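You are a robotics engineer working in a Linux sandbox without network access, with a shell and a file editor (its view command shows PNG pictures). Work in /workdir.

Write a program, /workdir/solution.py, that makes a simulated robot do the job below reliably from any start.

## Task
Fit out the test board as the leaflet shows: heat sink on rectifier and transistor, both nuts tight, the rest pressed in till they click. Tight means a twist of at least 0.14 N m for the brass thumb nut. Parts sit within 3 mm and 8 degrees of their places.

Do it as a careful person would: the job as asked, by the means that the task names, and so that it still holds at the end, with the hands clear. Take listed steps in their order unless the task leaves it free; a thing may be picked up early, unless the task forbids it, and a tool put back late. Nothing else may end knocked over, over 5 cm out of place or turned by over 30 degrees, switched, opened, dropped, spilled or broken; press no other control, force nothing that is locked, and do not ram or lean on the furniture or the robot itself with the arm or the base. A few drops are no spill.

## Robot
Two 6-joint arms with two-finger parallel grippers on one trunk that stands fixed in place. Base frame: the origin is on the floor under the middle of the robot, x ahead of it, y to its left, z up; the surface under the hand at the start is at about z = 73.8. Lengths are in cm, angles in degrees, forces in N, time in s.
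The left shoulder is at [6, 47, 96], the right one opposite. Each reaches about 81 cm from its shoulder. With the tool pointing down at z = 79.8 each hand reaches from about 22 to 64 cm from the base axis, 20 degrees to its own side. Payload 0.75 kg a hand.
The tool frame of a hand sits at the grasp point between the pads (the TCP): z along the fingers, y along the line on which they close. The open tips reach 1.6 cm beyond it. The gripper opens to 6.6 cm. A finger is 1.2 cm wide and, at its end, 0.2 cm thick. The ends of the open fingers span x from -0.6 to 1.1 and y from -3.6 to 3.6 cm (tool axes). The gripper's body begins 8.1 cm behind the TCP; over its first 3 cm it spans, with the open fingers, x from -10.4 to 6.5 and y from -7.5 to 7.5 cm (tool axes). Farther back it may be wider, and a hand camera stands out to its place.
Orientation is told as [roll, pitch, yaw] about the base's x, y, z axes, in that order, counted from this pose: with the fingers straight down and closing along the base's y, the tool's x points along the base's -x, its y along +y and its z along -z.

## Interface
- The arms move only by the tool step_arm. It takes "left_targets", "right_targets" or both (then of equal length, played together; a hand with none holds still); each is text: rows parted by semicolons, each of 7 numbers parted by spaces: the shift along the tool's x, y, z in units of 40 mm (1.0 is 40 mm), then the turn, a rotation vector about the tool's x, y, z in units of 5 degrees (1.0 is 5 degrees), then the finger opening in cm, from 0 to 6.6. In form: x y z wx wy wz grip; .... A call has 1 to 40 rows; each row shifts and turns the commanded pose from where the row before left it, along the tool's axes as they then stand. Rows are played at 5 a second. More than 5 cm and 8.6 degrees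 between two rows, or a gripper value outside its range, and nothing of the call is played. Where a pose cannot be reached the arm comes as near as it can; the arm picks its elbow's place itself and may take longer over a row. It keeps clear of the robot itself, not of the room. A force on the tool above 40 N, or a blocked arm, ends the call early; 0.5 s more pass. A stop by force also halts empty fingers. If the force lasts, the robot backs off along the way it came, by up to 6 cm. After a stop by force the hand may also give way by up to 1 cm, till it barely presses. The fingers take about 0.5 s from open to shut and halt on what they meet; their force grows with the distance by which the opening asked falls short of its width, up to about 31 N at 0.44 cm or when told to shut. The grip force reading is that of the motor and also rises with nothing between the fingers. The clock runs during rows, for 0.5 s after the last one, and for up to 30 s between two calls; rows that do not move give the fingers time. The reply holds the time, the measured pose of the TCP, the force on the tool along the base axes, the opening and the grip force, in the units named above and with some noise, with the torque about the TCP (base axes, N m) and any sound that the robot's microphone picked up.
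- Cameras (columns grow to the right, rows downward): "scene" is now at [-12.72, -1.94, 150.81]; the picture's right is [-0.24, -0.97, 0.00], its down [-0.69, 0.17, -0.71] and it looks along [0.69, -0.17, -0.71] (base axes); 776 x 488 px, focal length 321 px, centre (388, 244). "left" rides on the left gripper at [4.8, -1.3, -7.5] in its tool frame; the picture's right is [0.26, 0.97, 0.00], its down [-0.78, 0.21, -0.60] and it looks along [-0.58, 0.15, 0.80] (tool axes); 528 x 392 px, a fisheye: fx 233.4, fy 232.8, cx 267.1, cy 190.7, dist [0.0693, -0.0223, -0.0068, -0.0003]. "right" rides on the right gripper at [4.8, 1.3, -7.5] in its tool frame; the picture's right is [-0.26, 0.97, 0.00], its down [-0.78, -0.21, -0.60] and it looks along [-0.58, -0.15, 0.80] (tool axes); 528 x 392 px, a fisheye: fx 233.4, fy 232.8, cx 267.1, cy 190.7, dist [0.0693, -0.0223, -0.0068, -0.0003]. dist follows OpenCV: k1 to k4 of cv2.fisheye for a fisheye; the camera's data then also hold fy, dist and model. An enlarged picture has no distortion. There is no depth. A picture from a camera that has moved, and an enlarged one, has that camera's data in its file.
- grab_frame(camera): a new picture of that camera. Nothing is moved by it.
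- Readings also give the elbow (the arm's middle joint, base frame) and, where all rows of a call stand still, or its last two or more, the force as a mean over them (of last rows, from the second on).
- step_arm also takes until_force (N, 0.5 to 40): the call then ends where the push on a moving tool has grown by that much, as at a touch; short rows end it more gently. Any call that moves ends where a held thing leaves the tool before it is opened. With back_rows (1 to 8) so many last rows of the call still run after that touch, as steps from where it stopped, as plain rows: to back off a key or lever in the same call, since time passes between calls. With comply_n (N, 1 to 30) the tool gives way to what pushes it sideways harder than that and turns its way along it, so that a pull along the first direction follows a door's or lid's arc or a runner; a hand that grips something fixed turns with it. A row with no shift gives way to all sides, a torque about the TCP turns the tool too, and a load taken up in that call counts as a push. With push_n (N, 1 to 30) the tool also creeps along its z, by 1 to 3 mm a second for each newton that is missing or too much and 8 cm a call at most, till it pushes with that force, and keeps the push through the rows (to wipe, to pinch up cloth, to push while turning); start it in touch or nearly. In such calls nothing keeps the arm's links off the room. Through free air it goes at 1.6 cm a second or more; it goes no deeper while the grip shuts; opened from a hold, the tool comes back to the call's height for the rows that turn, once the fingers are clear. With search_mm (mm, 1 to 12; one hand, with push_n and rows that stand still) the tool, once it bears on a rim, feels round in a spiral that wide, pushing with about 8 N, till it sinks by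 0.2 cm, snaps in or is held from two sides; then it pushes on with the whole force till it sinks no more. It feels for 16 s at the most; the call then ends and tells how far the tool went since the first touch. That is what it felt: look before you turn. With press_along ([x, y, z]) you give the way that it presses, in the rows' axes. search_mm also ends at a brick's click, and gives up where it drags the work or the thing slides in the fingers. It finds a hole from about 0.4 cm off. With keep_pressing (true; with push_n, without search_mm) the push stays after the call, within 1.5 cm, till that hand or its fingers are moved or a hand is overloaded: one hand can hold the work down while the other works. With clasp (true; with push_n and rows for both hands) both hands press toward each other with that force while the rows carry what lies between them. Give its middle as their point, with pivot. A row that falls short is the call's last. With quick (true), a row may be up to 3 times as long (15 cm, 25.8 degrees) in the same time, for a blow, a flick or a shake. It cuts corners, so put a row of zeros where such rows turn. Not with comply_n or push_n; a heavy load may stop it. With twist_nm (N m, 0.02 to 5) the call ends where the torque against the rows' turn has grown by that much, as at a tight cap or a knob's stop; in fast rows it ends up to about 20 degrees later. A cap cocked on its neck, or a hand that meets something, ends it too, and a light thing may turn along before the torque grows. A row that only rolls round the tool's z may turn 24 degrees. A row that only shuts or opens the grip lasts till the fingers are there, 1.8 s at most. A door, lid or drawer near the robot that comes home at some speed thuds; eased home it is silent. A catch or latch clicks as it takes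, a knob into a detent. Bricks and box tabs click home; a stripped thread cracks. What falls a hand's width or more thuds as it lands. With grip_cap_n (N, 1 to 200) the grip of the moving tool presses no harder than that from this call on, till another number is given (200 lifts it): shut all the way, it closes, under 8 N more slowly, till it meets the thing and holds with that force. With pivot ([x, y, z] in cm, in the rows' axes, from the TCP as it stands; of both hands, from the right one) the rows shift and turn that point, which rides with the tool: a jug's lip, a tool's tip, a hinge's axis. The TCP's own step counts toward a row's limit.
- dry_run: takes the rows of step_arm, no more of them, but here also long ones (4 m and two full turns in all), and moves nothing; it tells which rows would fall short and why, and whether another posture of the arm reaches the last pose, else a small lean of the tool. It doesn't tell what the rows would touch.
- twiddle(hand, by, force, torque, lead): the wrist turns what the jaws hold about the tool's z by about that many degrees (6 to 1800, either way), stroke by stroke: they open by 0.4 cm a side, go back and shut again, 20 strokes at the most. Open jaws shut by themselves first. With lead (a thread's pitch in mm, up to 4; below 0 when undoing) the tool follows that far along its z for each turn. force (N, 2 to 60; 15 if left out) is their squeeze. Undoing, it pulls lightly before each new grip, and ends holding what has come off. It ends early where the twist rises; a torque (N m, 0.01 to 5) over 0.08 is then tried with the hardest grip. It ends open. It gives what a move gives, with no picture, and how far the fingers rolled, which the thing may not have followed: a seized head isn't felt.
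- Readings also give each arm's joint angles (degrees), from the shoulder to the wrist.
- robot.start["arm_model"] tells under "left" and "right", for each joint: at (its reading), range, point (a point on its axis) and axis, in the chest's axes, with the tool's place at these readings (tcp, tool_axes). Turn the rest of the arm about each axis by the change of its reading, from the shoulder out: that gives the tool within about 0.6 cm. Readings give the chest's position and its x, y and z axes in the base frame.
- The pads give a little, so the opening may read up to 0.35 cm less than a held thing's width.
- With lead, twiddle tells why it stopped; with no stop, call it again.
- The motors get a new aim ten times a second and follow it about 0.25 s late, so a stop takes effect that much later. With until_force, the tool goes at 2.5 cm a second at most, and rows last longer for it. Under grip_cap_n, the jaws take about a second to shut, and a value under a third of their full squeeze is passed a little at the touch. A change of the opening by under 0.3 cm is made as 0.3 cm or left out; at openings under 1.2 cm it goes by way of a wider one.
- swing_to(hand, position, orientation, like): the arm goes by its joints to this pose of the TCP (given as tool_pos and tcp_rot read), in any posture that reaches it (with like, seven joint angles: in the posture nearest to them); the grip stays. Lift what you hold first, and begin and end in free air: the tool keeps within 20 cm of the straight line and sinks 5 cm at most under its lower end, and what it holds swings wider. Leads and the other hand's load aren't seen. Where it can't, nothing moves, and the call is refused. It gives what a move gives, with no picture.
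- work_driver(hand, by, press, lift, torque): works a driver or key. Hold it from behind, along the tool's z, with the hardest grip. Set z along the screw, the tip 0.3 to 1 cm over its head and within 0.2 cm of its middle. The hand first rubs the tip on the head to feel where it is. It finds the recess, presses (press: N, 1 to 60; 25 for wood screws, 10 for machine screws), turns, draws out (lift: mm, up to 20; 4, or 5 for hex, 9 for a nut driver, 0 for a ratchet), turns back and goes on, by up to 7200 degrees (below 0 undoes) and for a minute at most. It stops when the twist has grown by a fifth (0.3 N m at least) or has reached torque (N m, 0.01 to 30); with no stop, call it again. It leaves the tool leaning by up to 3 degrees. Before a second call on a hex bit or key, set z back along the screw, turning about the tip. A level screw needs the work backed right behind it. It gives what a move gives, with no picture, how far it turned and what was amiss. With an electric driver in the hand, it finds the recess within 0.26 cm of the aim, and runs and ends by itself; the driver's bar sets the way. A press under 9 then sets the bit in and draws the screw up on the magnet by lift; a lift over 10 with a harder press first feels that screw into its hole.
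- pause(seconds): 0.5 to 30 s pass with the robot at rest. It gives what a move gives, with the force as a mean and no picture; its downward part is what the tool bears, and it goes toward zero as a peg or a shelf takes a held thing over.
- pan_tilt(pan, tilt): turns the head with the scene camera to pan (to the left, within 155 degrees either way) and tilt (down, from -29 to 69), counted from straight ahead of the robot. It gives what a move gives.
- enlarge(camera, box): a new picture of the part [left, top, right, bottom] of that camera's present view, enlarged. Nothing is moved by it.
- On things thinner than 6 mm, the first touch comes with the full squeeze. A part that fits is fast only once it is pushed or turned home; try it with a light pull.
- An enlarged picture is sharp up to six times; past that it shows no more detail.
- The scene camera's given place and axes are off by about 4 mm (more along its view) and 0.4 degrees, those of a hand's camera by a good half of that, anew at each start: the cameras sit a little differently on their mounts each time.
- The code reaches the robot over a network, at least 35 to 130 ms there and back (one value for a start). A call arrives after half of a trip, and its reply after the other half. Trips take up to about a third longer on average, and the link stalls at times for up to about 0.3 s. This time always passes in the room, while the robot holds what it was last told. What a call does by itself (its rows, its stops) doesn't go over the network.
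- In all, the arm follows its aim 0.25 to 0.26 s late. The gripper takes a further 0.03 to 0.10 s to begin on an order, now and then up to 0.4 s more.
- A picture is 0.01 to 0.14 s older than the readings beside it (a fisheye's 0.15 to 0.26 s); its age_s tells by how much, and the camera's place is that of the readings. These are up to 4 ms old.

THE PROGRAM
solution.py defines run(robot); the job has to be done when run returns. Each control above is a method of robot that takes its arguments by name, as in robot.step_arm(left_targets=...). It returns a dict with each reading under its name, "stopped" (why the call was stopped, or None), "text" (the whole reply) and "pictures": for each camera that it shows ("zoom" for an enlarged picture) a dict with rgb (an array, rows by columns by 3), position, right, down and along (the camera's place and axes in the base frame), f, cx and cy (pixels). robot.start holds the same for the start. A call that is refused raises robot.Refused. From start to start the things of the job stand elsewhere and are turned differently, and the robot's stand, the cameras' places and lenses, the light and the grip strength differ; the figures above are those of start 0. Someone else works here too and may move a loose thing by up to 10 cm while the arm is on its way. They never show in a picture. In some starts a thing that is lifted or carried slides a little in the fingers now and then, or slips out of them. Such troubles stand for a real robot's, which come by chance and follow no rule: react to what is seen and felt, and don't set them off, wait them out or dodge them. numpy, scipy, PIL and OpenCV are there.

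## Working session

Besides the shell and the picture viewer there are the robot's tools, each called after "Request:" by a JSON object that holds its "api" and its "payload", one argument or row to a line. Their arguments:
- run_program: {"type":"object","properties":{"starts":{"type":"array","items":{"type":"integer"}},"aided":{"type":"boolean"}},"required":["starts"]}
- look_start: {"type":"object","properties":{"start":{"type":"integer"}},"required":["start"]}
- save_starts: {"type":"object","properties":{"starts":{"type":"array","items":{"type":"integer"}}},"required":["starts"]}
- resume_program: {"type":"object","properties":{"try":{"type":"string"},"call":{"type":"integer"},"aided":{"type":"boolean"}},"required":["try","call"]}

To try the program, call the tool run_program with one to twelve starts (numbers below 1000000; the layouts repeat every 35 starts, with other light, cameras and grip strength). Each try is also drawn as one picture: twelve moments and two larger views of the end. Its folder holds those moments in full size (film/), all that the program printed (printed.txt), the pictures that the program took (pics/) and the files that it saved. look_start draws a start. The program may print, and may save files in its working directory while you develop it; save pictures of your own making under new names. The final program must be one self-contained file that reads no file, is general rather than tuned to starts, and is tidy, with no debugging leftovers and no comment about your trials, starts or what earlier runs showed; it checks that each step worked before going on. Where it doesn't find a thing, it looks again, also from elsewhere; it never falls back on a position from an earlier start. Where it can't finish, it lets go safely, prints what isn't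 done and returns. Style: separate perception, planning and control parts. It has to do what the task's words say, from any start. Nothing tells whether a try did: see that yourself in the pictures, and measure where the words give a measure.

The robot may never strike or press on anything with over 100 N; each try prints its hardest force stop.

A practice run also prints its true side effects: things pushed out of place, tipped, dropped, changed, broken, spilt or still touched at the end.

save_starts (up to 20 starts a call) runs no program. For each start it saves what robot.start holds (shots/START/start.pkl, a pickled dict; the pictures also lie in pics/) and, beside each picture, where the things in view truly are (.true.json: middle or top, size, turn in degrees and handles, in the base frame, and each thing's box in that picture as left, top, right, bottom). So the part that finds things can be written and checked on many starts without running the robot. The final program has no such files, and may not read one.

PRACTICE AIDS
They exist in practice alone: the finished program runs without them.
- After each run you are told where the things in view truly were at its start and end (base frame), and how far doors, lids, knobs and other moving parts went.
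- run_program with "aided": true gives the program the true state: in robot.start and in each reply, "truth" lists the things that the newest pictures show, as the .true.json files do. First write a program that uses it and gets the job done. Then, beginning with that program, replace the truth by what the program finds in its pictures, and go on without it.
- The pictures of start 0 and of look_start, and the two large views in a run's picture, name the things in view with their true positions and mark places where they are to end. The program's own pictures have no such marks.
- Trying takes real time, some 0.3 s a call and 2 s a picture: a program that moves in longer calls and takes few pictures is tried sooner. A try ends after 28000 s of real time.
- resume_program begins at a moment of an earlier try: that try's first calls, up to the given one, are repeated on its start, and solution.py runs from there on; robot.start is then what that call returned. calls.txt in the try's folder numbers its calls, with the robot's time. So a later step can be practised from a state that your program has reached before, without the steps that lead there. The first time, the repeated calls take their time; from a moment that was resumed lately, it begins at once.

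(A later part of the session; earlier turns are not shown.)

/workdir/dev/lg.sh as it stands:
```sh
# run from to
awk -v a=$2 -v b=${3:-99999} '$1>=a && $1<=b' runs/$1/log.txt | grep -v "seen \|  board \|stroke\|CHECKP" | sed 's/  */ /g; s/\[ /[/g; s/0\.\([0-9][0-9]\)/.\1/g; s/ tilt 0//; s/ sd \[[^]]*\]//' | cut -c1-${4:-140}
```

Request:
{"api": "run_program", "payload": {
  "starts": [385,388,390,395,398,399,400,401,402,404,389,392],
  "aided": true
}}

```text
start 385: the program ran to its end; ended at 3161 s after 1346 calls; force stops 0; side effects: none; picture: runs/044_start385/film.png
truly, at the start (base frame, cm): bridge rectifier middle [44.8, -14.9, 74.4], turned 29.0 degrees; power transistor middle [54.3, 32.8, 74.4], turned -159.0 degrees; long heat sink middle [40.2, 7.7, 75.0], turned -81.0 degrees; choke coil middle [53.7, -29.8, 74.7], turned -70.0 degrees; black box capacitor middle [35.3, -25.6, 74.6], turned -30.0 degrees; black box capacitor middle [39.4, 25.9, 74.6], turned 79.0 degrees; grey box capacitor middle [34.1, -6.9, 74.9], turned -103.0 degrees; small transformer middle [50.1, -11.3, 75.1], turned 130.0 degrees; yellow box capacitor middle [38.9, 20.2, 74.4], turned -89.0 degrees; plug-in relay middle [36.8, -13.6, 74.8], turned -180.0 degrees; blue can capacitor middle [44.4, 21.4, 74.6], turned 177.0 degrees; blue can capacitor middle [43.4, -27.0, 74.6], turned 176.0 degrees; purple can capacitor middle [48.6, 22.2, 74.4], turned 43.0 degrees; fuse carrier middle [37.7, -33.3, 74.3], turned 17.0 degrees; control card middle [46.1, -34.1, 74.0], turned 10.0 degrees; round buzzer middle [44.9, -23.2, 74.5], turned -141.0 degrees
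truly, at the end (base frame, cm): bridge rectifier middle [59.3, 10.6, 76.2], turned 0.0 degrees; power transistor middle [59.3, 6.2, 76.1], turned -90.0 degrees; long heat sink middle [59.4, 8.3, 78.0], turned -90.0 degrees; choke coil middle [59.3, -2.8, 77.5], turned 90.0 degrees; black box capacitor middle [54.5, 7.6, 76.9], turned 90.0 degrees; black box capacitor middle [54.5, 12.8, 76.9], turned 90.0 degrees; grey box capacitor middle [54.5, 2.2, 77.1], turned 90.0 degrees; small transformer middle [54.5, -3.0, 76.9], turned 90.0 degrees; yellow box capacitor middle [50.5, 13.2, 76.6], turned 90.0 degrees; plug-in relay middle [50.5, 8.6, 76.6], turned -90.0 degrees; blue can capacitor middle [50.5, 4.2, 76.9], turned 165.0 degrees; blue can capacitor middle [50.5, 0.5, 76.9], turned -172.0 degrees; purple can capacitor middle [50.5, -3.2, 76.6], turned 159.0 degrees; fuse carrier middle [47.1, 12.8, 76.5], turned 91.0 degrees; control card middle [47.1, 6.2, 77.3], turned 90.0 degrees; round buzzer middle [47.1, -0.8, 76.3], turned -93.0 degrees
Trouble: the choke didn't go into its place
checked True

start 388: the program ran to its end; ended at 2355 s after 995 calls; force stops 0; side effects: none; picture: runs/044_start388/film.png
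truly, at the start (base frame, cm): bridge rectifier middle [46.6, -24.2, 74.4], turned 81.0 degrees; power transistor middle [45.9, 33.9, 74.4], turned -15.0 degrees; long heat sink middle [39.1, 10.0, 75.0], turned -87.0 degrees; choke coil middle [55.1, -12.3, 74.7], turned -55.0 degrees; black box capacitor middle [49.6, -4.0, 74.6], turned -28.0 degrees; black box capacitor middle [39.8, 30.6, 74.6], turned -126.0 degrees; grey box capacitor middle [56.5, -25.1, 74.8], turned -2.0 degrees; small transformer middle [56.9, -4.4, 75.1], turned 98.0 degrees; yellow box capacitor middle [34.2, 8.7, 74.4], turned 114.0 degrees; plug-in relay middle [42.8, -8.5, 74.8], turned -18.0 degrees; blue can capacitor middle [41.9, -0.3, 74.6], turned -12.0 degrees; blue can capacitor middle [40.1, -19.1, 74.6], turned 110.0 degrees; purple can capacitor middle [35.1, 23.8, 74.4], turned -38.0 degrees; fuse carrier middle [33.4, -5.5, 74.4], turned 76.0 degrees; control card middle [47.4, -14.7, 74.2], turned 13.0 degrees; round buzzer middle [57.3, -17.8, 74.4], turned -84.0 degrees
truly, at the end (base frame, cm): bridge rectifier middle [59.3, 15.6, 76.2], turned 180.0 degrees; power transistor middle [59.3, 11.2, 76.1], turned -90.0 degrees; long heat sink middle [59.4, 13.3, 78.0], turned -90.0 degrees; choke coil middle [59.3, 2.2, 77.5], turned 90.0 degrees; black box capacitor middle [54.5, 12.6, 76.9], turned 90.0 degrees; black box capacitor middle [54.5, 17.8, 76.9], turned 90.0 degrees; grey box capacitor middle [54.5, 7.2, 77.1], turned 90.0 degrees; small transformer middle [54.5, 2.0, 76.9], turned -90.0 degrees; yellow box capacitor middle [50.5, 18.2, 76.6], turned 90.0 degrees; plug-in relay middle [50.5, 13.6, 76.6], turned -90.0 degrees; blue can capacitor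 middle [50.5, 9.2, 76.9], turned 168.0 degrees; blue can capacitor middle [50.5, 5.5, 76.9], turned -137.0 degrees; purple can capacitor middle [50.5, 1.8, 76.6], turned 174.0 degrees; fuse carrier middle [47.1, 17.8, 76.5], turned 90.0 degrees; control card middle [47.1, 11.2, 77.3], turned -90.0 degrees; round buzzer middle [47.1, 4.2, 76.3], turned 5.0 degrees
checked True

start 390: the program ran to its end; ended at 2042 s after 852 calls; force stops 0; side effects: none; picture: runs/044_start390/film.png
truly, at the start (base frame, cm): bridge rectifier middle [24.1, -13.5, 74.4], turned -30.0 degrees; power transistor middle [36.0, 14.8, 74.4], turned -96.0 degrees; long heat sink middle [27.9, -2.0, 75.0], turned 48.0 degrees; choke coil middle [30.3, -31.6, 74.7], turned 165.0 degrees; black box capacitor middle [31.0, -23.7, 74.6], turned -122.0 degrees; black box capacitor middle [29.1, 24.7, 74.6], turned 100.0 degrees; grey box capacitor middle [24.6, -33.2, 74.9], turned 129.0 degrees; small transformer middle [33.4, -44.5, 74.8], turned -2.0 degrees; yellow box capacitor middle [41.1, 15.4, 74.4], turned 78.0 degrees; plug-in relay middle [43.6, -19.1, 74.8], turned -103.0 degrees; blue can capacitor middle [36.5, 25.0, 74.6], turned -171.0 degrees; blue can capacitor middle [46.0, -36.8, 74.4], turned 48.0 degrees; purple can capacitor middle [31.8, 17.6, 74.4], turned -34.0 degrees; fuse carrier middle [28.4, -43.8, 74.1], turned -121.0 degrees; control card middle [31.2, -11.3, 74.2], turned 32.0 degrees; round buzzer middle [36.0, -38.7, 74.4], turned -15.0 degrees
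truly, at the end (base frame, cm): bridge rectifier middle [49.3, 5.6, 76.2], turned 0.0 degrees; power transistor middle [49.3, 1.2, 76.1], turned 90.0 degrees; long heat sink middle [49.4, 3.3, 78.0], turned 90.0 degrees; choke coil middle [49.3, -7.8, 77.5], turned 90.0 degrees; black box capacitor middle [44.5, 2.6, 76.9], turned 89.0 degrees; black box capacitor middle [44.5, 7.8, 76.9], turned 90.0 degrees; grey box capacitor middle [44.5, -2.8, 77.1], turned 90.0 degrees; small transformer middle [44.5, -8.0, 76.9], turned 90.0 degrees; yellow box capacitor middle [40.5, 8.2, 76.6], turned 90.0 degrees; plug-in relay middle [40.5, 3.6, 76.6], turned 90.0 degrees; blue can capacitor middle [40.5, -0.8, 76.9], turned 86.0 degrees; blue can capacitor middle [40.5, -4.5, 76.9], turned 162.0 degrees; purple can capacitor middle [40.5, -8.2, 76.6], turned 139.0 degrees; fuse carrier middle [37.1, 7.8, 76.5], turned 90.0 degrees; control card middle [37.1, 1.2, 77.3], turned -90.0 degrees; round buzzer middle [37.1, -5.8, 76.3], turned -8.0 degrees
checked True

start 395: the program ran to its end; ended at 2029 s after 826 calls; force stops 0; side effects: none; picture: runs/044_start395/film.png
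truly, at the start (base frame, cm): bridge rectifier middle [37.7, -32.9, 74.4], turned -106.0 degrees; power transistor middle [32.8, 9.8, 74.4], turned -112.0 degrees; long heat sink middle [30.7, -6.1, 75.0], turned -95.0 degrees; choke coil middle [30.4, -29.7, 74.7], turned 67.0 degrees; black box capacitor middle [27.0, -46.1, 74.3], turned -9.0 degrees; black box capacitor middle [30.7, 20.5, 74.6], turned 66.0 degrees; grey box capacitor middle [44.6, -36.2, 74.9], turned 117.0 degrees; small transformer middle [39.1, -21.6, 75.1], turned -99.0 degrees; yellow box capacitor middle [27.8, 13.1, 74.4], turned 73.0 degrees; plug-in relay middle [25.9, -35.9, 74.8], turned 162.0 degrees; blue can capacitor middle [40.6, 10.1, 74.6], turned 150.0 degrees; blue can capacitor middle [42.2, -51.0, 74.3], turned 50.0 degrees; purple can capacitor middle [40.5, 19.5, 74.4], turned -3.0 degrees; fuse carrier middle [38.7, -42.1, 74.4], turned -166.0 degrees; control card middle [29.6, -19.4, 74.2], turned -168.0 degrees; round buzzer middle [29.8, -38.1, 74.5], turned 124.0 degrees
truly, at the end (base frame, cm): bridge rectifier middle [49.3, 0.6, 76.2], turned 90.0 degrees; power transistor middle [49.3, -3.8, 76.2], turned -90.0 degrees; long heat sink middle [49.4, -1.9, 78.0], turned 90.0 degrees; choke coil middle [49.3, -12.8, 77.5], turned 89.0 degrees; black box capacitor middle [44.5, -2.4, 76.9], turned 91.0 degrees; black box capacitor middle [44.5, 2.8, 76.9], turned 90.0 degrees; grey box capacitor middle [44.5, -7.8, 77.1], turned 90.0 degrees; small transformer middle [44.5, -13.0, 76.9], turned 90.0 degrees; yellow box capacitor middle [40.5, 3.2, 76.6], turned 90.0 degrees; plug-in relay middle [40.5, -1.4, 76.6], turned 90.0 degrees; blue can capacitor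 middle [40.5, -5.8, 76.9], turned 54.0 degrees; blue can capacitor middle [40.5, -9.5, 76.9], turned -166.0 degrees; purple can capacitor middle [40.5, -13.2, 76.6], turned 127.0 degrees; fuse carrier middle [37.1, 2.8, 76.5], turned 90.0 degrees; control card middle [37.1, -3.8, 77.3], turned -90.0 degrees; round buzzer middle [37.1, -10.8, 76.3], turned -53.0 degrees
checked True

start 398: the program ran to its end; ended at 910 s after 372 calls; force stops 0; side effects: none; picture: runs/044_start398/film.png
truly, at the start (base frame, cm): bridge rectifier middle [29.2, -27.2, 74.4], turned -149.0 degrees; power transistor middle [44.9, 24.9, 74.4], turned -112.0 degrees; long heat sink middle [34.9, 0.2, 75.0], turned -91.0 degrees; choke coil middle [47.3, -23.0, 74.7], turned 60.0 degrees; black box capacitor middle [51.7, -15.0, 74.6], turned 85.0 degrees; black box capacitor middle [43.2, 14.1, 74.6], turned 37.0 degrees; grey box capacitor middle [37.4, -32.8, 74.9], turned 112.0 degrees; small transformer middle [38.0, -19.8, 75.1], turned 61.0 degrees; yellow box capacitor middle [37.7, 18.7, 74.4], turned -108.0 degrees; plug-in relay middle [37.8, -26.3, 74.8], turned -92.0 degrees; blue can capacitor middle [36.1, 24.4, 74.6], turned -14.0 degrees; blue can capacitor middle [33.5, -45.2, 74.3], turned -165.0 degrees; purple can capacitor middle [30.3, 11.7, 74.4], turned 161.0 degrees; fuse carrier middle [39.2, -14.1, 74.4], turned 167.0 degrees; control card middle [48.3, -37.5, 74.2], turned -54.0 degrees; round buzzer middle [28.6, -22.5, 74.5], turned 172.0 degrees
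truly, at the end (base frame, cm): bridge rectifier middle [54.3, 5.6, 76.2], turned -90.0 degrees; power transistor middle [54.3, 1.2, 76.2], turned -90.0 degrees; long heat sink middle [54.3, 3.3, 78.0], turned -90.0 degrees; choke coil middle [47.3, -23.0, 74.7], turned 60.0 degrees; black box capacitor middle [51.7, -15.0, 74.6], turned 85.0 degrees; black box capacitor middle [43.2, 14.1, 74.6], turned 37.0 degrees; grey box capacitor middle [37.4, -32.8, 74.9], turned 112.0 degrees; small transformer middle [38.0, -19.8, 75.1], turned 61.0 degrees; yellow box capacitor middle [37.7, 18.7, 74.4], turned -108.0 degrees; plug-in relay middle [37.8, -26.3, 74.8], turned -92.0 degrees; blue can capacitor middle [36.1, 24.4, 74.6], turned -14.0 degrees; blue can capacitor middle [33.5, -45.2, 74.3], turned -165.0 degrees; purple can capacitor middle [30.3, 11.7, 74.4], turned 161.0 degrees; fuse carrier middle [39.2, -14.1, 74.4], turned 167.0 degrees; control card middle [48.3, -37.5, 74.2], turned -54.0 degrees; round buzzer middle [28.6, -22.5, 74.5], turned 172.0 degrees
Trouble: the rectifier isn't seen in its place
Trouble: the fingers closed to 0.0 cm on the rectifier
Trouble: the rectifier isn't seen in its place
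Trouble: the fingers closed to 0.0 cm on the rectifier
Trouble: the fingers didn't get down around the heat sink
Trouble: the left arm stopped: stopped in row 12 (left hand): the held thing left the tool; the commanded pose is now the measured one
Trouble: the nut isn't seen on its stud
Trouble: the nut isn't seen on its stud
Trouble: the fingers don't find the nut on its stud
end

start 399: the program ran to its end; ended at 2522 s after 1086 calls; force stops 0; side effects: scrap board tipped; scrap board tipped; scrap board tipped; scrap board was pushed out of place; scrap board was pushed out of place; green bag was pushed out of place; picture: runs/044_start399/film.png
truly, at the start (base frame, cm): bridge rectifier middle [28.7, -30.6, 74.4], turned 1.0 degrees; power transistor middle [39.7, 23.4, 74.4], turned -58.0 degrees; long heat sink middle [29.3, -8.2, 75.0], turned -107.0 degrees; choke coil middle [41.0, -36.5, 74.7], turned -5.0 degrees; black box capacitor middle [36.7, -14.9, 74.6], turned 19.0 degrees; black box capacitor middle [24.0, 24.5, 74.6], turned -116.0 degrees; grey box capacitor middle [34.9, -29.0, 74.9], turned 171.0 degrees; small transformer middle [30.4, -21.1, 75.1], turned 116.0 degrees; yellow box capacitor middle [36.0, 17.7, 74.4], turned 108.0 degrees; plug-in relay middle [28.2, -45.4, 74.5], turned 35.0 degrees; blue can capacitor middle [31.1, 26.3, 74.6], turned 51.0 degrees; blue can capacitor middle [43.7, -19.3, 74.6], turned -171.0 degrees; purple can capacitor middle [32.0, 13.7, 74.4], turned 118.0 degrees; fuse carrier middle [46.6, -41.6, 74.1], turned -107.0 degrees; control card middle [35.8, -46.5, 73.9], turned -59.0 degrees; round buzzer middle [35.3, -24.6, 74.5], turned 2.0 degrees
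truly, at the end (base frame, cm): bridge rectifier middle [49.3, 5.6, 76.1], turned -90.0 degrees; power transistor middle [49.3, 1.2, 76.1], turned -90.0 degrees; long heat sink middle [49.2, 3.3, 78.0], turned -90.0 degrees; choke coil middle [49.3, -7.8, 77.5], turned -90.0 degrees; black box capacitor middle [44.5, 2.6, 76.9], turned 90.0 degrees; black box capacitor middle [44.5, 7.8, 76.9], turned 90.0 degrees; grey box capacitor middle [44.5, -2.8, 77.1], turned 90.0 degrees; small transformer middle [44.5, -8.0, 76.9], turned -90.0 degrees; yellow box capacitor middle [40.5, 8.2, 76.6], turned 90.0 degrees; plug-in relay middle [40.5, 3.6, 76.6], turned -90.0 degrees; blue can capacitor middle [40.5, -0.8, 76.9], turned 157.0 degrees; blue can capacitor middle [40.5, -4.5, 76.9], turned -99.0 degrees; purple can capacitor middle [40.5, -8.2, 76.6], turned 158.0 degrees; fuse carrier middle [44.1, -40.6, 74.1], turned -79.0 degrees; control card middle [35.8, -46.5, 73.9], turned -59.0 degrees; round buzzer middle [37.1, -5.8, 76.3], turned -124.0 degrees
Trouble: the transistor isn't where it was seen
Trouble: the right arm stopped: stopped in row 28 (right hand): the held thing left the tool; the commanded pose is now the measured one
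Trouble: the choke isn't where it was seen
Trouble: the fingers closed to 3.6 cm on the choke
Trouble: the fingers closed to 3.4 cm on the choke
Trouble: the choke has slipped
Trouble: the right arm stopped: stopped in row 8 (right hand): the held thing left the tool; the commanded pose is now the measured one
Trouble: the right arm stopped: stopped in row 7 (right hand): the held thing left the tool; the commanded pose is now the measured one
Trouble: no way is found to take the control card to its place
end

start 400: the program ran to its end; ended at 316 s after 135 calls; force stops 0; side effects: none; picture: runs/044_start400/film.png
truly, at the start (base frame, cm): bridge rectifier middle [52.6, -17.5, 74.4], turned 84.0 degrees; power transistor middle [41.5, 25.8, 74.4], turned -107.0 degrees; long heat sink middle [44.0, 3.5, 75.0], turned -69.0 degrees; choke coil middle [60.7, -14.1, 74.7], turned 158.0 degrees; black box capacitor middle [44.5, -9.1, 74.6], turned 21.0 degrees; black box capacitor middle [57.4, 13.7, 74.6], turned 14.0 degrees; grey box capacitor middle [59.7, -25.5, 74.9], turned 34.0 degrees; small transformer middle [45.3, -13.9, 75.1], turned 92.0 degrees; yellow box capacitor middle [50.8, 14.6, 74.4], turned 83.0 degrees; plug-in relay middle [48.6, -23.6, 74.8], turned -62.0 degrees; blue can capacitor middle [45.8, 20.4, 74.6], turned -39.0 degrees; blue can capacitor middle [42.0, -18.8, 74.6], turned 35.0 degrees; purple can capacitor middle [41.0, 21.4, 74.4], turned -168.0 degrees; fuse carrier middle [43.1, -38.8, 74.3], turned 154.0 degrees; control card middle [53.4, -43.1, 73.9], turned 160.0 degrees; round buzzer middle [54.1, -30.6, 74.5], turned -135.0 degrees
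truly, at the end (base frame, cm): bridge rectifier middle [52.6, -17.5, 74.4], turned 84.0 degrees; power transistor middle [62.2, 15.1, 74.4], turned -5.0 degrees; long heat sink middle [44.0, 3.5, 75.0], turned -69.0 degrees; choke coil middle [60.7, -14.1, 74.7], turned 158.0 degrees; black box capacitor middle [44.5, -9.1, 74.6], turned 21.0 degrees; black box capacitor middle [57.4, 13.7, 74.6], turned 14.0 degrees; grey box capacitor middle [59.7, -25.5, 74.9], turned 34.0 degrees; small transformer middle [45.3, -13.9, 75.1], turned 92.0 degrees; yellow box capacitor middle [50.8, 14.6, 74.4], turned 83.0 degrees; plug-in relay middle [48.6, -23.6, 74.8], turned -62.0 degrees; blue can capacitor middle [45.8, 20.4, 74.6], turned -39.0 degrees; blue can capacitor middle [42.0, -18.8, 74.6], turned 35.0 degrees; purple can capacitor middle [41.0, 21.4, 74.4], turned -168.0 degrees; fuse carrier middle [43.1, -38.8, 74.3], turned 154.0 degrees; control card middle [53.4, -43.1, 73.9], turned 160.0 degrees; round buzzer middle [54.1, -30.6, 74.5], turned -135.0 degrees
Trouble: the transistor has slipped
Trouble: the left arm stopped: stopped in row 16 (left hand): the held thing left the tool; the commanded pose is now the measured one
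Trouble: no way is found to take the transistor to its place
Trouble: no way is found to take the transistor to its place
Trouble: no way is found to take the transistor to its place
Trouble: no way is found to take the transistor to its place
Trouble: no way is found to take the transistor to its place
Trouble: no way is found to take the transistor to its place
checked False

start 401: the program ran to its end; ended at 2071 s after 886 calls; force stops 0; side effects: none; picture: runs/044_start401/film.png
truly, at the start (base frame, cm): bridge rectifier middle [34.7, 1.3, 74.4], turned 116.0 degrees; power transistor middle [34.9, 40.1, 74.4], turned 58.0 degrees; long heat sink middle [30.8, 22.5, 75.0], turned 79.0 degrees; choke coil middle [38.7, -24.2, 74.5], turned -157.0 degrees; black box capacitor middle [30.1, -7.9, 74.6], turned 89.0 degrees; black box capacitor middle [34.8, 33.4, 74.6], turned 63.0 degrees; grey box capacitor middle [32.1, -13.9, 74.9], turned -57.0 degrees; small transformer middle [46.6, 1.8, 75.1], turned 170.0 degrees; yellow box capacitor middle [42.1, 30.0, 74.4], turned -111.0 degrees; plug-in relay middle [44.1, -28.6, 74.5], turned 84.0 degrees; blue can capacitor middle [35.0, 11.0, 74.6], turned 165.0 degrees; blue can capacitor middle [39.5, -6.6, 74.6], turned -2.0 degrees; purple can capacitor middle [36.7, 25.4, 74.4], turned 114.0 degrees; fuse carrier middle [45.1, -14.4, 74.4], turned 1.0 degrees; control card middle [46.1, -2.6, 74.2], turned -14.0 degrees; round buzzer middle [31.9, -28.8, 74.2], turned 37.0 degrees
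truly, at the end (base frame, cm): bridge rectifier middle [54.3, 20.6, 76.2], turned 90.0 degrees; power transistor middle [54.3, 16.2, 76.1], turned -90.0 degrees; long heat sink middle [54.4, 18.3, 78.0], turned -90.0 degrees; choke coil middle [54.3, 7.2, 77.5], turned 90.0 degrees; black box capacitor middle [49.5, 17.6, 76.9], turned -90.0 degrees; black box capacitor middle [49.5, 22.8, 76.9], turned 90.0 degrees; grey box capacitor middle [49.5, 12.2, 77.1], turned 90.0 degrees; small transformer middle [49.5, 7.0, 76.9], turned -90.0 degrees; yellow box capacitor middle [45.5, 23.2, 76.6], turned 90.0 degrees; plug-in relay middle [45.5, 18.6, 76.6], turned -90.0 degrees; blue can capacitor middle [45.5, 14.2, 76.9], turned 152.0 degrees; blue can capacitor middle [45.5, 10.5, 76.9], turned 167.0 degrees; purple can capacitor middle [45.5, 6.8, 76.6], turned -161.0 degrees; fuse carrier middle [42.1, 22.8, 76.5], turned -90.0 degrees; control card middle [42.1, 16.2, 77.3], turned -90.0 degrees; round buzzer middle [42.1, 9.2, 76.3], turned -32.0 degrees
checked True

start 402: the program ran to its end; ended at 2068 s after 872 calls; force stops 0; side effects: none; picture: runs/044_start402/film.png
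truly, at the start (base frame, cm): bridge rectifier middle [38.4, -12.2, 74.4], turned 105.0 degrees; power transistor middle [35.7, 33.1, 74.4], turned 8.0 degrees; long heat sink middle [33.7, 6.8, 75.0], turned -86.0 degrees; choke coil middle [32.0, -8.8, 74.7], turned 109.0 degrees; black box capacitor middle [48.4, -23.0, 74.6], turned 31.0 degrees; black box capacitor middle [34.0, 27.3, 74.6], turned -135.0 degrees; grey box capacitor middle [39.2, -26.4, 74.9], turned 135.0 degrees; small transformer middle [40.3, -4.3, 75.1], turned -102.0 degrees; yellow box capacitor middle [43.1, 35.0, 74.4], turned -59.0 degrees; plug-in relay middle [28.2, -2.1, 74.8], turned 168.0 degrees; blue can capacitor middle [43.1, 29.4, 74.6], turned -7.0 degrees; blue can capacitor middle [51.3, -11.8, 74.6], turned 14.0 degrees; purple can capacitor middle [45.6, 25.0, 74.4], turned 134.0 degrees; fuse carrier middle [44.9, -28.4, 74.3], turned 23.0 degrees; control card middle [36.9, -34.1, 73.9], turned -71.0 degrees; round buzzer middle [52.2, -5.2, 74.5], turned 83.0 degrees
truly, at the end (base frame, cm): bridge rectifier middle [54.3, 15.6, 76.2], turned 90.0 degrees; power transistor middle [54.3, 11.2, 76.2], turned -90.0 degrees; long heat sink middle [54.3, 13.2, 78.0], turned 91.0 degrees; choke coil middle [54.3, 2.2, 77.5], turned 90.0 degrees; black box capacitor middle [49.5, 12.6, 76.9], turned 90.0 degrees; black box capacitor middle [49.5, 17.8, 76.9], turned 90.0 degrees; grey box capacitor middle [49.5, 7.2, 77.1], turned 90.0 degrees; small transformer middle [49.5, 2.0, 76.9], turned -90.0 degrees; yellow box capacitor middle [45.5, 18.2, 76.6], turned 90.0 degrees; plug-in relay middle [45.5, 13.6, 76.6], turned 90.0 degrees; blue can capacitor middle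 [45.5, 9.2, 76.9], turned 142.0 degrees; blue can capacitor middle [45.5, 5.5, 76.9], turned -155.0 degrees; purple can capacitor middle [45.5, 1.8, 76.6], turned 177.0 degrees; fuse carrier middle [42.1, 17.8, 76.5], turned -90.0 degrees; control card middle [42.1, 11.2, 77.3], turned -90.0 degrees; round buzzer middle [42.1, 4.2, 76.3], turned 96.0 degrees
checked True

start 404: the program ran to its end; ended at 2241 s after 996 calls; force stops 0; side effects: none; picture: runs/044_start404/film.png
truly, at the start (base frame, cm): bridge rectifier middle [25.7, -11.3, 74.4], turned 39.0 degrees; power transistor middle [26.8, -0.2, 74.4], turned 90.0 degrees; long heat sink middle [30.6, 12.2, 75.0], turned -86.0 degrees; choke coil middle [37.3, -13.7, 74.7], turned 20.0 degrees; black box capacitor middle [33.9, -21.3, 74.6], turned -23.0 degrees; black box capacitor middle [40.9, 31.9, 75.1], turned -64.0 degrees; grey box capacitor middle [44.9, -17.2, 74.9], turned 98.0 degrees; small transformer middle [25.9, -29.7, 74.8], turned -178.0 degrees; yellow box capacitor middle [33.5, -4.1, 74.4], turned 176.0 degrees; plug-in relay middle [40.6, -27.8, 74.8], turned -101.0 degrees; blue can capacitor middle [32.0, 2.0, 74.6], turned 128.0 degrees; blue can capacitor middle [34.2, -7.9, 74.6], turned 172.0 degrees; purple can capacitor middle [40.8, 38.6, 74.4], turned -16.0 degrees; fuse carrier middle [43.5, -33.1, 74.1], turned 27.0 degrees; control card middle [26.8, -21.9, 74.2], turned -48.0 degrees; round buzzer middle [43.4, -12.4, 74.5], turned -111.0 degrees
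truly, at the end (base frame, cm): bridge rectifier middle [49.3, 15.6, 76.2], turned 90.0 degrees; power transistor middle [49.3, 11.2, 76.2], turned -90.0 degrees; long heat sink middle [49.2, 13.3, 78.0], turned 90.0 degrees; choke coil middle [49.3, 2.2, 77.5], turned 90.0 degrees; black box capacitor middle [44.5, 12.6, 76.9], turned -90.0 degrees; black box capacitor middle [44.5, 17.8, 76.9], turned 90.0 degrees; grey box capacitor middle [44.5, 7.2, 77.1], turned 90.0 degrees; small transformer middle [44.5, 2.0, 76.9], turned 90.0 degrees; yellow box capacitor middle [33.5, -4.1, 74.4], turned 176.0 degrees; plug-in relay middle [40.5, 13.6, 76.6], turned -91.0 degrees; blue can capacitor middle [40.5, 9.2, 76.9], turned 101.0 degrees; blue can capacitor middle [40.5, 5.5, 76.9], turned -167.0 degrees; purple can capacitor middle [40.5, 1.8, 76.6], turned 138.0 degrees; fuse carrier middle [43.5, -33.1, 74.1], turned 27.0 degrees; control card middle [26.8, -21.9, 74.2], turned -48.0 degrees; round buzzer middle [43.4, -12.4, 74.5], turned -111.0 degrees
Trouble: the relay didn't click
Trouble: the fingers closed to 2.3 cm on the relay
Trouble: the fingers closed to 2.3 cm on the relay
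Trouble: no way is found to take the relay to its place
Trouble: the relay didn't click
Trouble: the fingers closed to 2.3 cm on the relay
Trouble: the relay didn't click
Trouble: the fingers closed to 2.3 cm on the relay
checked False

start 389: the program ran to its end; ended at 2861 s after 1190 calls; force stops 0; side effects: none; picture: runs/044_start389/film.png
truly, at the start (base frame, cm): bridge rectifier middle [53.4, -21.8, 74.4], turned -138.0 degrees; power transistor middle [49.4, 30.9, 74.4], turned -62.0 degrees; long heat sink middle [41.6, 2.1, 75.0], turned -85.0 degrees; choke coil middle [54.6, -28.6, 74.7], turned -17.0 degrees; black box capacitor middle [39.8, -32.5, 74.6], turned 48.0 degrees; black box capacitor middle [42.5, 32.8, 74.6], turned 69.0 degrees; grey box capacitor middle [49.8, -15.2, 74.9], turned 178.0 degrees; small transformer middle [54.8, -34.7, 74.8], turned 165.0 degrees; yellow box capacitor middle [37.2, 11.9, 74.4], turned 26.0 degrees; plug-in relay middle [40.9, -12.7, 74.8], turned -96.0 degrees; blue can capacitor middle [40.6, -8.8, 74.6], turned -110.0 degrees; blue can capacitor middle [35.6, -7.0, 74.6], turned 52.0 degrees; purple can capacitor middle [38.1, 27.2, 74.4], turned -14.0 degrees; fuse carrier middle [45.0, -22.5, 74.4], turned -170.0 degrees; control card middle [46.0, -33.8, 74.1], turned 108.0 degrees; round buzzer middle [44.6, -10.0, 74.5], turned -96.0 degrees
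truly, at the end (base frame, cm): bridge rectifier middle [59.3, 10.6, 76.2], turned 180.0 degrees; power transistor middle [59.3, 6.2, 76.2], turned -90.0 degrees; long heat sink middle [59.4, 8.2, 78.0], turned -90.0 degrees; choke coil middle [59.3, -2.8, 77.5], turned 90.0 degrees; black box capacitor middle [54.5, 7.6, 76.9], turned 91.0 degrees; black box capacitor middle [54.5, 12.8, 76.9], turned 90.0 degrees; grey box capacitor middle [54.5, 2.2, 77.1], turned 90.0 degrees; small transformer middle [54.5, -3.0, 76.9], turned 90.0 degrees; yellow box capacitor middle [50.5, 13.2, 76.6], turned 90.0 degrees; plug-in relay middle [50.5, 8.6, 76.6], turned -89.0 degrees; blue can capacitor middle [50.5, 4.2, 76.9], turned -154.0 degrees; blue can capacitor middle [50.5, 0.5, 76.9], turned 70.0 degrees; purple can capacitor middle [50.5, -3.2, 76.6], turned -177.0 degrees; fuse carrier middle [47.1, 12.8, 76.5], turned -90.0 degrees; control card middle [47.1, 6.2, 77.3], turned -89.0 degrees; round buzzer middle [47.1, -0.8, 76.3], turned -97.0 degrees
Trouble: the transistor didn't go into its place
checked True

start 392: the program ran to its end; ended at 1681 s after 706 calls; force stops 0; side effects: none; picture: runs/044_start392/film.png
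truly, at the start (base frame, cm): bridge rectifier middle [29.7, 5.3, 74.4], turned -61.0 degrees; power transistor middle [32.0, 33.4, 74.4], turned -170.0 degrees; long heat sink middle [27.2, 17.5, 75.0], turned -89.0 degrees; choke coil middle [45.3, -27.7, 74.4], turned -55.0 degrees; black box capacitor middle [24.9, -17.0, 74.6], turned 4.0 degrees; black box capacitor middle [30.2, 40.7, 74.6], turned -133.0 degrees; grey box capacitor middle [27.7, -29.9, 74.6], turned 155.0 degrees; small transformer middle [31.7, -17.3, 75.1], turned 53.0 degrees; yellow box capacitor middle [24.4, 30.3, 74.4], turned 165.0 degrees; plug-in relay middle [39.8, -16.4, 74.8], turned -66.0 degrees; blue can capacitor middle [40.9, 28.5, 74.6], turned -82.0 degrees; blue can capacitor middle [39.3, 0.9, 74.6], turned -35.0 degrees; purple can capacitor middle [32.5, 19.7, 74.4], turned -61.0 degrees; fuse carrier middle [34.4, -0.1, 74.4], turned 85.0 degrees; control card middle [29.7, -5.5, 74.2], turned 10.0 degrees; round buzzer middle [33.7, -10.2, 74.5], turned -66.0 degrees
truly, at the end (base frame, cm): bridge rectifier middle [49.3, 20.6, 76.2], turned 180.0 degrees; power transistor middle [49.3, 16.2, 76.2], turned 90.0 degrees; long heat sink middle [49.3, 18.2, 78.0], turned 90.0 degrees; choke coil middle [49.3, 7.2, 77.5], turned 90.0 degrees; black box capacitor middle [44.5, 17.6, 76.9], turned 90.0 degrees; black box capacitor middle [44.5, 22.8, 76.9], turned 90.0 degrees; grey box capacitor middle [44.5, 12.2, 77.1], turned -90.0 degrees; small transformer middle [44.5, 7.0, 76.9], turned -90.0 degrees; yellow box capacitor middle [24.4, 30.3, 74.4], turned 165.0 degrees; plug-in relay middle [39.8, -16.4, 74.8], turned -66.0 degrees; blue can capacitor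 middle [40.9, 28.5, 74.6], turned -82.0 degrees; blue can capacitor middle [39.3, 0.9, 74.6], turned -35.0 degrees; purple can capacitor middle [32.5, 19.7, 74.4], turned -61.0 degrees; fuse carrier middle [34.4, -0.1, 74.4], turned 85.0 degrees; control card middle [29.7, -5.5, 74.2], turned 10.0 degrees; round buzzer middle [33.7, -10.2, 74.5], turned -66.0 degrees
Trouble: no way is found to take the purple can to its place
Trouble: no way is found to take the purple can to its place
Trouble: no way is found to take the purple can to its place
Trouble: no way is found to take the purple can to its place
Trouble: no way is found to take the purple can to its place
Trouble: no way is found to take the purple can to its place
Trouble: no way is found to take the purple can to its place
Trouble: no way is found to take the purple can to its place
checked False
```

```bash
cd /workdir; bash dev/lg.sh 044_start398 40 160 150 | grep -v "  flat\|width\|stops so far"
```

```text
42 survey: missing []
44 examine rectifier merit .76 sup .94 sure 1.0 [-.06 .10 .09] back .00 
44 flat .94.8 False true [-25.10 -32.80 -1.76] yaw -149 tilt 0
44 plan rectifier right stage cost 3.6 w 2.8 lean 0 0 room 23 33
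46 examine rectifier merit .63 sup .96 sure 1.0 [.06 .05 .02] back .93 
46 flat .96 tilt 1.1 False true [-25.10 -32.80 -1.76] yaw -149
48 arrive [-.09 -.09 .01] [-.05 .12 .12]
52 in hand [.08 -.01 -.09 .02 -.18 -.11] sup .94 len 10.3
53 put down [.01 -.07 -.01]
57 examine rectifier merit .46 sup .91 sure 1.0 [.02 -.00 -.03] back .00 
57 flat .91 tilt 2.4 False true [-23.10 -16.00 -1.76] yaw 180
57 plan rectifier left final cost 2.1 w 2.8 lean 25 25 room 15 10
61 examine rectifier merit .68 sup .97 sure 1.0 [-.12 -.15 .10] back .88 
61 flat .97.4 False true [-23.10 -16.00 -1.76] yaw 180 tilt 0
65 arrive [-.06 .06 -.02] [.13 .26 .17]
70 in hand [.09 -.01 -.04 -.01 -.04 -.02] sup .98 len 7.1
72 in hand [.09 -.02 -.03 -.00 -.03 -.02] sup .97 len 7.1
73 on board rectifier [-.00 .00 .03 -.07 .06 .01] sup .97 len 7.1 true [-.20 .20 1.14] yaw -90 tilt 1
74 rim [.00 -.45] -> [.00 -.21] z -.13 true [.00 -.70 .44] yaw -90 tilt 1
75 peck [.00 .00] -> [-.02 .08] drop .37 [-.13 -.13 -.05] true [.00 -.00 .04] yaw -90 tilt 1
76 sink 2.5 [.07 -.07 -.03 .00 -.05 -.34] [] true [.00 -.00 .04] yaw -90 tilt 1
84 in place? rectifier 2 [.88 .87 .98 .86 .78] [.01 .21 -.05 5.32 .10 .09] true [.00 -.00 .04] yaw -90
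91 survey: missing []
93 examine rectifier merit .76 sup .98 sure 1.0 [.38 -.01 -.24] back .00 
93 flat .97 tilt 2.9 False true [.00 -.00 .04] yaw -90
93 plan rectifier left stage cost 3.8 w 2.8 lean 20 20 room 8 12
96 examine rectifier merit .85 sup .99 sure 1.0 [.37 .23 .12] back .77 
96 flat .99 tilt 10.1 False true [.00 -.00 .04] yaw -90
96 plan rectifier left stage cost 3.9 w 2.8 lean 25 25 room 7 14
99 examine rectifier merit .88 sup .99 sure 1.0 [.04 -.20 .06] back .75 
99 flat .99.3 False true [.00 -.00 .04] yaw -90 tilt 0
100 arrive [.11 .00 -.09] [-.13 -.17 .26]
102 MISHAP the fingers closed to 0.0 cm on the rectifier ['advance', 'bring', 'pick']
110 survey: missing []
112 examine rectifier merit .76 sup .97 sure 1.0 [.68 -.07 -.57] back .00 
112 flat .97.8 False true [.00 -.00 .04] yaw -90 tilt 0
112 plan rectifier left stage cost 4.0 w 2.8 lean 25 25 room 10 14
115 examine rectifier merit .83 sup .98 sure 1.0 [.15 .13 .10] back .89 
115 flat .98.2 False true [.00 -.00 .04] yaw -90 tilt 0
118 arrive [-.03 .10 -.05] [.03 .31 -.04]
123 in hand [-.07 .01 .16 -.02 .04 .04] sup .98 len 7.0
124 put down [-.07 -.08 .06]
128 examine rectifier merit .71 sup .98 sure 1.0 [.00 .04 -.11] back .00 
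128 flat .97 tilt 1.6 False true [-23.10 -15.80 -1.76] yaw -180
128 plan rectifier left final cost 2.1 w 2.8 lean 25 25 room 15 10
130 examine rectifier merit .71 sup .98 sure 1.0 [-.04 -.02 -.02] back .97 
130 flat .97 tilt 1.9 False true [-23.10 -15.80 -1.76] yaw -180
132 arrive [-.12 .06 -.03] [.28 .37 -.06]
137 in hand [.12 -.02 -.01 -.00 -.04 -.10] sup .98 len 7.1
139 in hand [.12 .01 -.02 .00 -.00 -.07] sup .97 len 7.1
140 on board rectifier [.00 .01 .08 .03 .17 -.17] sup .98 len 7.2 true [.00 .20 1.44] yaw -90
141 rim [.00 -.45] -> [.11 -.19] z -.09 true [.10 -.60 .34] yaw -90 tilt 1
142 peck [.00 .00] -> [-.00 .06] drop .36 [.04 -.22 -.02] true [.00 -.00 .04] yaw -90 tilt 1
143 sink 2.5 [.05 -.10 -.04 .11 -.04 -.24] [] true [.00 -.00 .04] yaw -90 tilt 1
151 in place? rectifier 2 [.89 .89 .98 .86 .81] [.02 .21 -.05 5.22 .24 .28] true [.00 -.00 .04] yaw -90
158 survey: missing []
160 examine rectifier merit .75 sup .98 sure 1.0 [.34 .00 -.23] back .00 
160 flat .97 tilt 2.8 False true [.00 -.00 .04] yaw -90
160 plan rectifier left stage cost 3.8 w 2.8 lean 20 20 room 8 12
```

```bash
cd /workdir; cat dev/ovs.py; ls runs/044_start398/ov | sed -n 8,20p | tr '\n' ' '; python3 dev/ovs.py 420 044_398:84-99
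```

```text
import sys,glob,cv2,numpy as np
S=int(sys.argv[1]); fs=[]
for a in sys.argv[2:]:
    run,r=a.split(':'); r=list(map(int,r.split('-')))
    fs+=[f for f in sorted(glob.glob('/workdir/runs/%s/ov/*.jpg'%run.replace('_','_start'))) if r[0]<=int(f.split('/')[-1][:4])<=r[-1]]
ims=[]
for f in fs:
    m=cv2.imread(f); k=S/max(m.shape[:2]); m=cv2.resize(m,None,fx=k,fy=k,interpolation=cv2.INTER_AREA); W=np.zeros((S,S,3),np.uint8); W[:m.shape[0],:m.shape[1]]=m
    cv2.putText(W,f.split('start')[1].split('/')[0]+':'+f.split('/')[-1][:4],(3,14),0,.5,(0,255,255),2); ims.append(W)
c=min(len(ims),1400//S)
while len(ims)%c: ims.append(ims[0]*0)
cv2.imwrite('/workdir/pics/m.png',np.vstack([np.hstack(ims[i:i+c]) for i in range(0,len(ims),c)]))
0073_8.jpg 0093_9.jpg 0096_10.jpg 0099_11.jpg 0112_12.jpg 0115_13.jpg 0123_14.jpg 0128_15.jpg 0130_16.jpg 0137_17.jpg 0139_18.jpg 0140_19.jpg 0160_20.jpg 
```

View /workdir/pics/m.png

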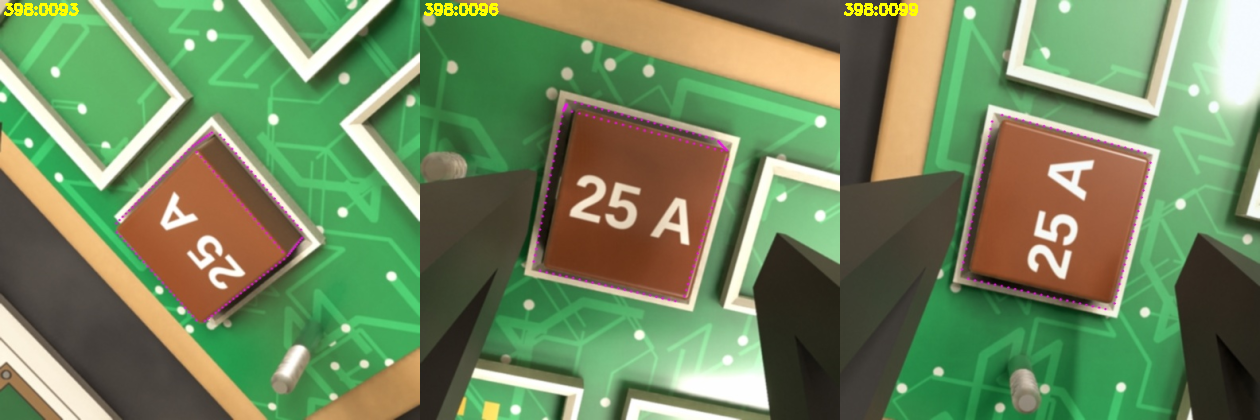

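```bash
cd /workdir; sed -n 75,182p src/d_view.py; cat src/b_shape.py | sed -n 50,116p; sed -n 77,85p runs/044_start398/calls.txt | cut -c1-100
```

```text
    def shows(self, points, border=3):
        """Which points fall inside the picture with no known body in front."""
        points = np.atleast_2d(points)
        pixels = self.project(points)
        inside = ((pixels > border) & (pixels < self.size - 1 - border)).all(1)
        inside &= unit(points - self.eye) @ self.pose[:3, 2] > (0.2 if self.bend is None else 0.6)
        inside[inside] = self.unblocked(points[inside])
        return inside

    def unblocked(self, points):
        free = np.ones(len(points), bool)
        for T, solids, grow in self.blockers:
            back = inverse(T)
            local, eye = apply(back, points), apply(back, self.eye)
            for solid in solids:
                free[free] = ~solid.hides(local[free], eye, -grow)
        return free


class EdgeSearch:
    """Colour steps found across the edges that a shape, at a given pose, would show in a view."""

    def __init__(self, view, shape, T, reach):
        index, points, across, outline = shape.seen_from(apply(inverse(T), view.eye))
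        world = apply(T, points)
        keep = view.shows(world) if len(world) else np.zeros(0, bool)
        self.view, self.index, self.points, self.outline = view, index[keep], points[keep], outline[keep]
        world, across = world[keep], across[keep] @ T[:3, :3].T
        self.pixels = view.project(world)
        along = (view.project(world + 0.01 * shape.tangents[self.index] @ T[:3, :3].T) - self.pixels) / 0.01
        outward = (view.project(world + 0.01 * across) - self.pixels) / 0.01
        self.normals = unit(along)[:, ::-1] * [1, -1]
        self.scale = (self.normals * outward).sum(1)
        self.normals *= np.where(self.scale < 0, -1.0, 1.0)[:, None]
        self.scale = np.maximum(np.abs(self.scale), 1.0)
        self.lengths = shape.lengths[self.index] * np.linalg.norm(along, axis=1) / self.scale
        self.blur = shape.radii[self.index] * np.where(self.outline, 0.25, 0.6)
        self.stride = np.maximum(0.7, self.scale * reach / 18)
        self.offsets = np.arange(-21, 22) * self.stride[:, None]
        line = self.pixels[:, None] + self.offsets[..., None] * self.normals[:, None]
        side = unit(along)[:, None] * np.clip(0.04 * self.scale, 0.8, 3.0)[:, None, None]
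        self.colours = sum(sample(view.image, line + k * side) for k in (-1, 0, 1)) / 3
        tones = np.log(self.colours + 25.0)
        steps = np.zeros_like(tones)
        steps[:, 2:-2] = (tones[:, :-4] + 2 * tones[:, 1:-3] - 2 * tones[:, 3:-1] - tones[:, 4:]) / 3
        self.strength = np.linalg.norm(steps, axis=2)
        graded = shape.graded[self.index]
        drop = np.zeros_like(self.strength)
        drop[:, 1:-1] = (self.colours[:, :-2, 0] - self.colours[:, 2:, 0]) / 160
        self.strength[graded] = np.maximum(drop[graded], 0)

    def nearest(self, reach):
        """For each point the offset (pixels) of the likeliest step, and how clear it is (0 to 1)."""
        s = self.strength
        peak = np.zeros_like(s, bool)
        peak[:, 3:-3] = (s[:, 3:-3] >= s[:, 2:-4]) & (s[:, 3:-3] > s[:, 4:-2])
        width = np.maximum(self.scale * reach * 0.6, 1.0)[:, None]
        merit = peak * s / (s + 0.15) * np.exp(-0.5 * (self.offsets / width) ** 2)
        rows, best = np.arange(len(s)), np.clip(merit.argmax(1), 1, s.shape[1] - 2)
        a, b, c = s[rows, best - 1], s[rows, best], s[rows, best + 1]
        fraction = np.clip(0.5 * (a - c) / np.minimum(a - 2 * b + c, -1e-6), -0.5, 0.5)
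        clear = (merit[rows, best] > 0) * b ** 2 / (b ** 2 + 0.06 ** 2)
        return self.offsets[rows, best] + fraction * self.stride, clear


class Fit:
    """A pose fitted to pictures: support is the share of the visible edge length that was found."""

    def __init__(self, T, prior, support=0.0, length=0.0, information=np.zeros((6, 6))):
        self.pose, self.support, self.length, self.information = T, support, length, information
        self.covariance = np.linalg.inv(prior + 0.3 * information)


def fit_shape(views, shape, T, spread, reaches=(0.3, 0.2, 0.12, 0.08, 0.05, 0.05), expected=None, pivot=None):
    """Moves a shape till its edges lie on colour steps.

    spread holds the six standard deviations (cm, degrees) by which the pose may differ from the
    expected one, turning about a pivot; reaches are the widths searched, round by round.
    """
    expected = T if expected is None else expected
    at_pivot = np.eye(6)
    if pivot is not None:
        at_pivot[:3, 3:] = np.radians(np.cross(np.eye(3), pivot - expected[:3, 3])).T
    prior = at_pivot.T @ np.diag(1.0 / np.asarray(spread, float) ** 2) @ at_pivot
    result = Fit(T, prior)
    for reach in reaches:
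        found = []
        for view in views:
            search = EdgeSearch(view, shape, T, reach)
            offset, clear = search.nearest(reach)
            found.append((search, search.pixels + offset[:, None] * search.normals, clear))
        length = sum(search.lengths.sum() for search, _, _ in found)
        if length < 0.5:
            return Fit(T, prior)
        for _ in range(3):
            information, pull, support = np.zeros((6, 6)), np.zeros(6), 0.0
            for search, targets, clear in found:
                world = apply(T, search.points)
                pixels = search.view.project(world)
                miss = ((targets - pixels) * search.normals).sum(1) / search.scale
                slope = np.column_stack([((search.view.project(world + 0.01 * axis) - pixels) * search.normals).sum(1)
                                         for axis in np.eye(3)]) / (0.01 * search.scale[:, None])
                rows = np.hstack([slope, np.radians(np.cross(world - T[:3, 3], slope))])
                noise = np.hypot(np.maximum(0.012, 0.35 / search.scale), search.blur)
                trust = clear * search.lengths / (1 + (miss / np.maximum(reach / 3, 1.5 * noise)) ** 2) ** 2
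                information += rows.T @ (rows * (trust / noise ** 2)[:, None])
                pull += rows.T @ (trust / noise ** 2 * miss)


def block(size, at=(0, 0, 0), colour=None, radius=0.0):
    signs = np.array(list(itertools.product((-0.5, 0.5), repeat=3)))
    return Solid(signs * size + at, colour, radius)


def circle(diameter, count=32):
    angles = (np.arange(count) + 0.5) * 2 * np.pi / count
    return np.c_[np.cos(angles), np.sin(angles), np.zeros(count)] * diameter / 2


def drum(diameter, height, at=(0, 0, 0), colour=None, axis="z", radius=0.0):
    ring = circle(diameter)
    corners = np.vstack([ring - UP * height / 2, ring + UP * height / 2])
    return Solid((corners if axis == "z" else corners[:, [0, 2, 1]]) + at, colour, radius)


class Shape:
    """Solids that move together, with points spread along their edges for matching with pictures.

    Further lines may be given, each by its ends, its two face normals and its kind: RIDGE or
    HOLLOW, plus GRADED if its first face is always the redder or lighter side in a picture.
    """

    def __init__(self, solids, lines=(), spacing=0.12):
        self.solids = list(solids)
        edges = [(*edge, RIDGE, solid.radius) for solid in self.solids for edge in solid.edges()]
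        columns = []
        for a, b, n1, n2, kind, radius in edges + [(*line, 0.0) for line in lines]:
            a, b = np.asarray(a, float), np.asarray(b, float)
            length, tangent = norm(b - a), unit(b - a)
            trim = min(radius, length / 4) if length > 0.5 else 0.0
            count = max(1, round((length - 2 * trim) / spacing))
            smooth = np.dot(n1, n2) > 0.95
            radius = 0.0 if smooth else radius
            inset = radius * (np.add(n1, n2)) / (1 + np.dot(n1, n2))
            for share in (np.arange(count) + 0.5) / count:
                columns.append(np.r_[a + tangent * (trim + share * (length - 2 * trim)) - inset, tangent, n1, n2,
                                     radius, smooth, kind, length / count])
        table = np.array(columns)
        for solid in self.solids:
            table = table[solid.depth(table[:, :3]) > -0.012 - 1.01 * table[:, 12]]
        self.points, self.tangents, self.first, self.second = (table[:, i:i + 3] for i in (0, 3, 6, 9))
        self.radii, self.lengths = table[:, 12], table[:, 15]
        kinds = table[:, 14].astype(int)
        self.smooth, self.hollow, self.graded = table[:, 13] > 0, kinds & HOLLOW > 0, kinds & GRADED > 0

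    def seen_from(self, eye):
        """Index, place, outward direction and outline flag of the edge points that an eye sees."""
        rays = unit(eye - self.points)
        one, two = (self.first * rays).sum(1), (self.second * rays).sum(1)
        outline = ((one > 0) != (two > 0)) & ~self.hollow
        crease = (np.minimum(one, two) > 0.12) & ~self.smooth
        index = np.flatnonzero(outline | crease)
        outline = outline[index]
        middle = unit(self.first[index] + self.second[index])
        across = unit(np.cross(self.tangents[index], rays[index]))
        away = np.where(outline[:, None] & ~self.graded[index, None], middle, self.second[index] - self.first[index])
        away[self.hollow[index]] *= -1
        across *= np.where((across * away).sum(1) < 0, -1.0, 1.0)[:, None]
        points = self.points[index] + np.where(outline[:, None], across, middle) * self.radii[index, None]
        keep = np.ones(len(index), bool)
        for solid in self.solids if len(self.solids) > 1 else ():
            keep[keep] = ~solid.hides(points[keep], eye, 0.015 + 0.6 * solid.radius)
        return index[keep], points[keep], across[keep], outline[keep]

77 199.4 s step_arm
78 200.8 s step_arm
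79 202.8 s step_arm
80 202.8 s enlarge
81 211.4 s step_arm
82 212.2 s step_arm
83 213.0 s swing_to
84 213.0 s enlarge
85 213.3 s enlarge
```

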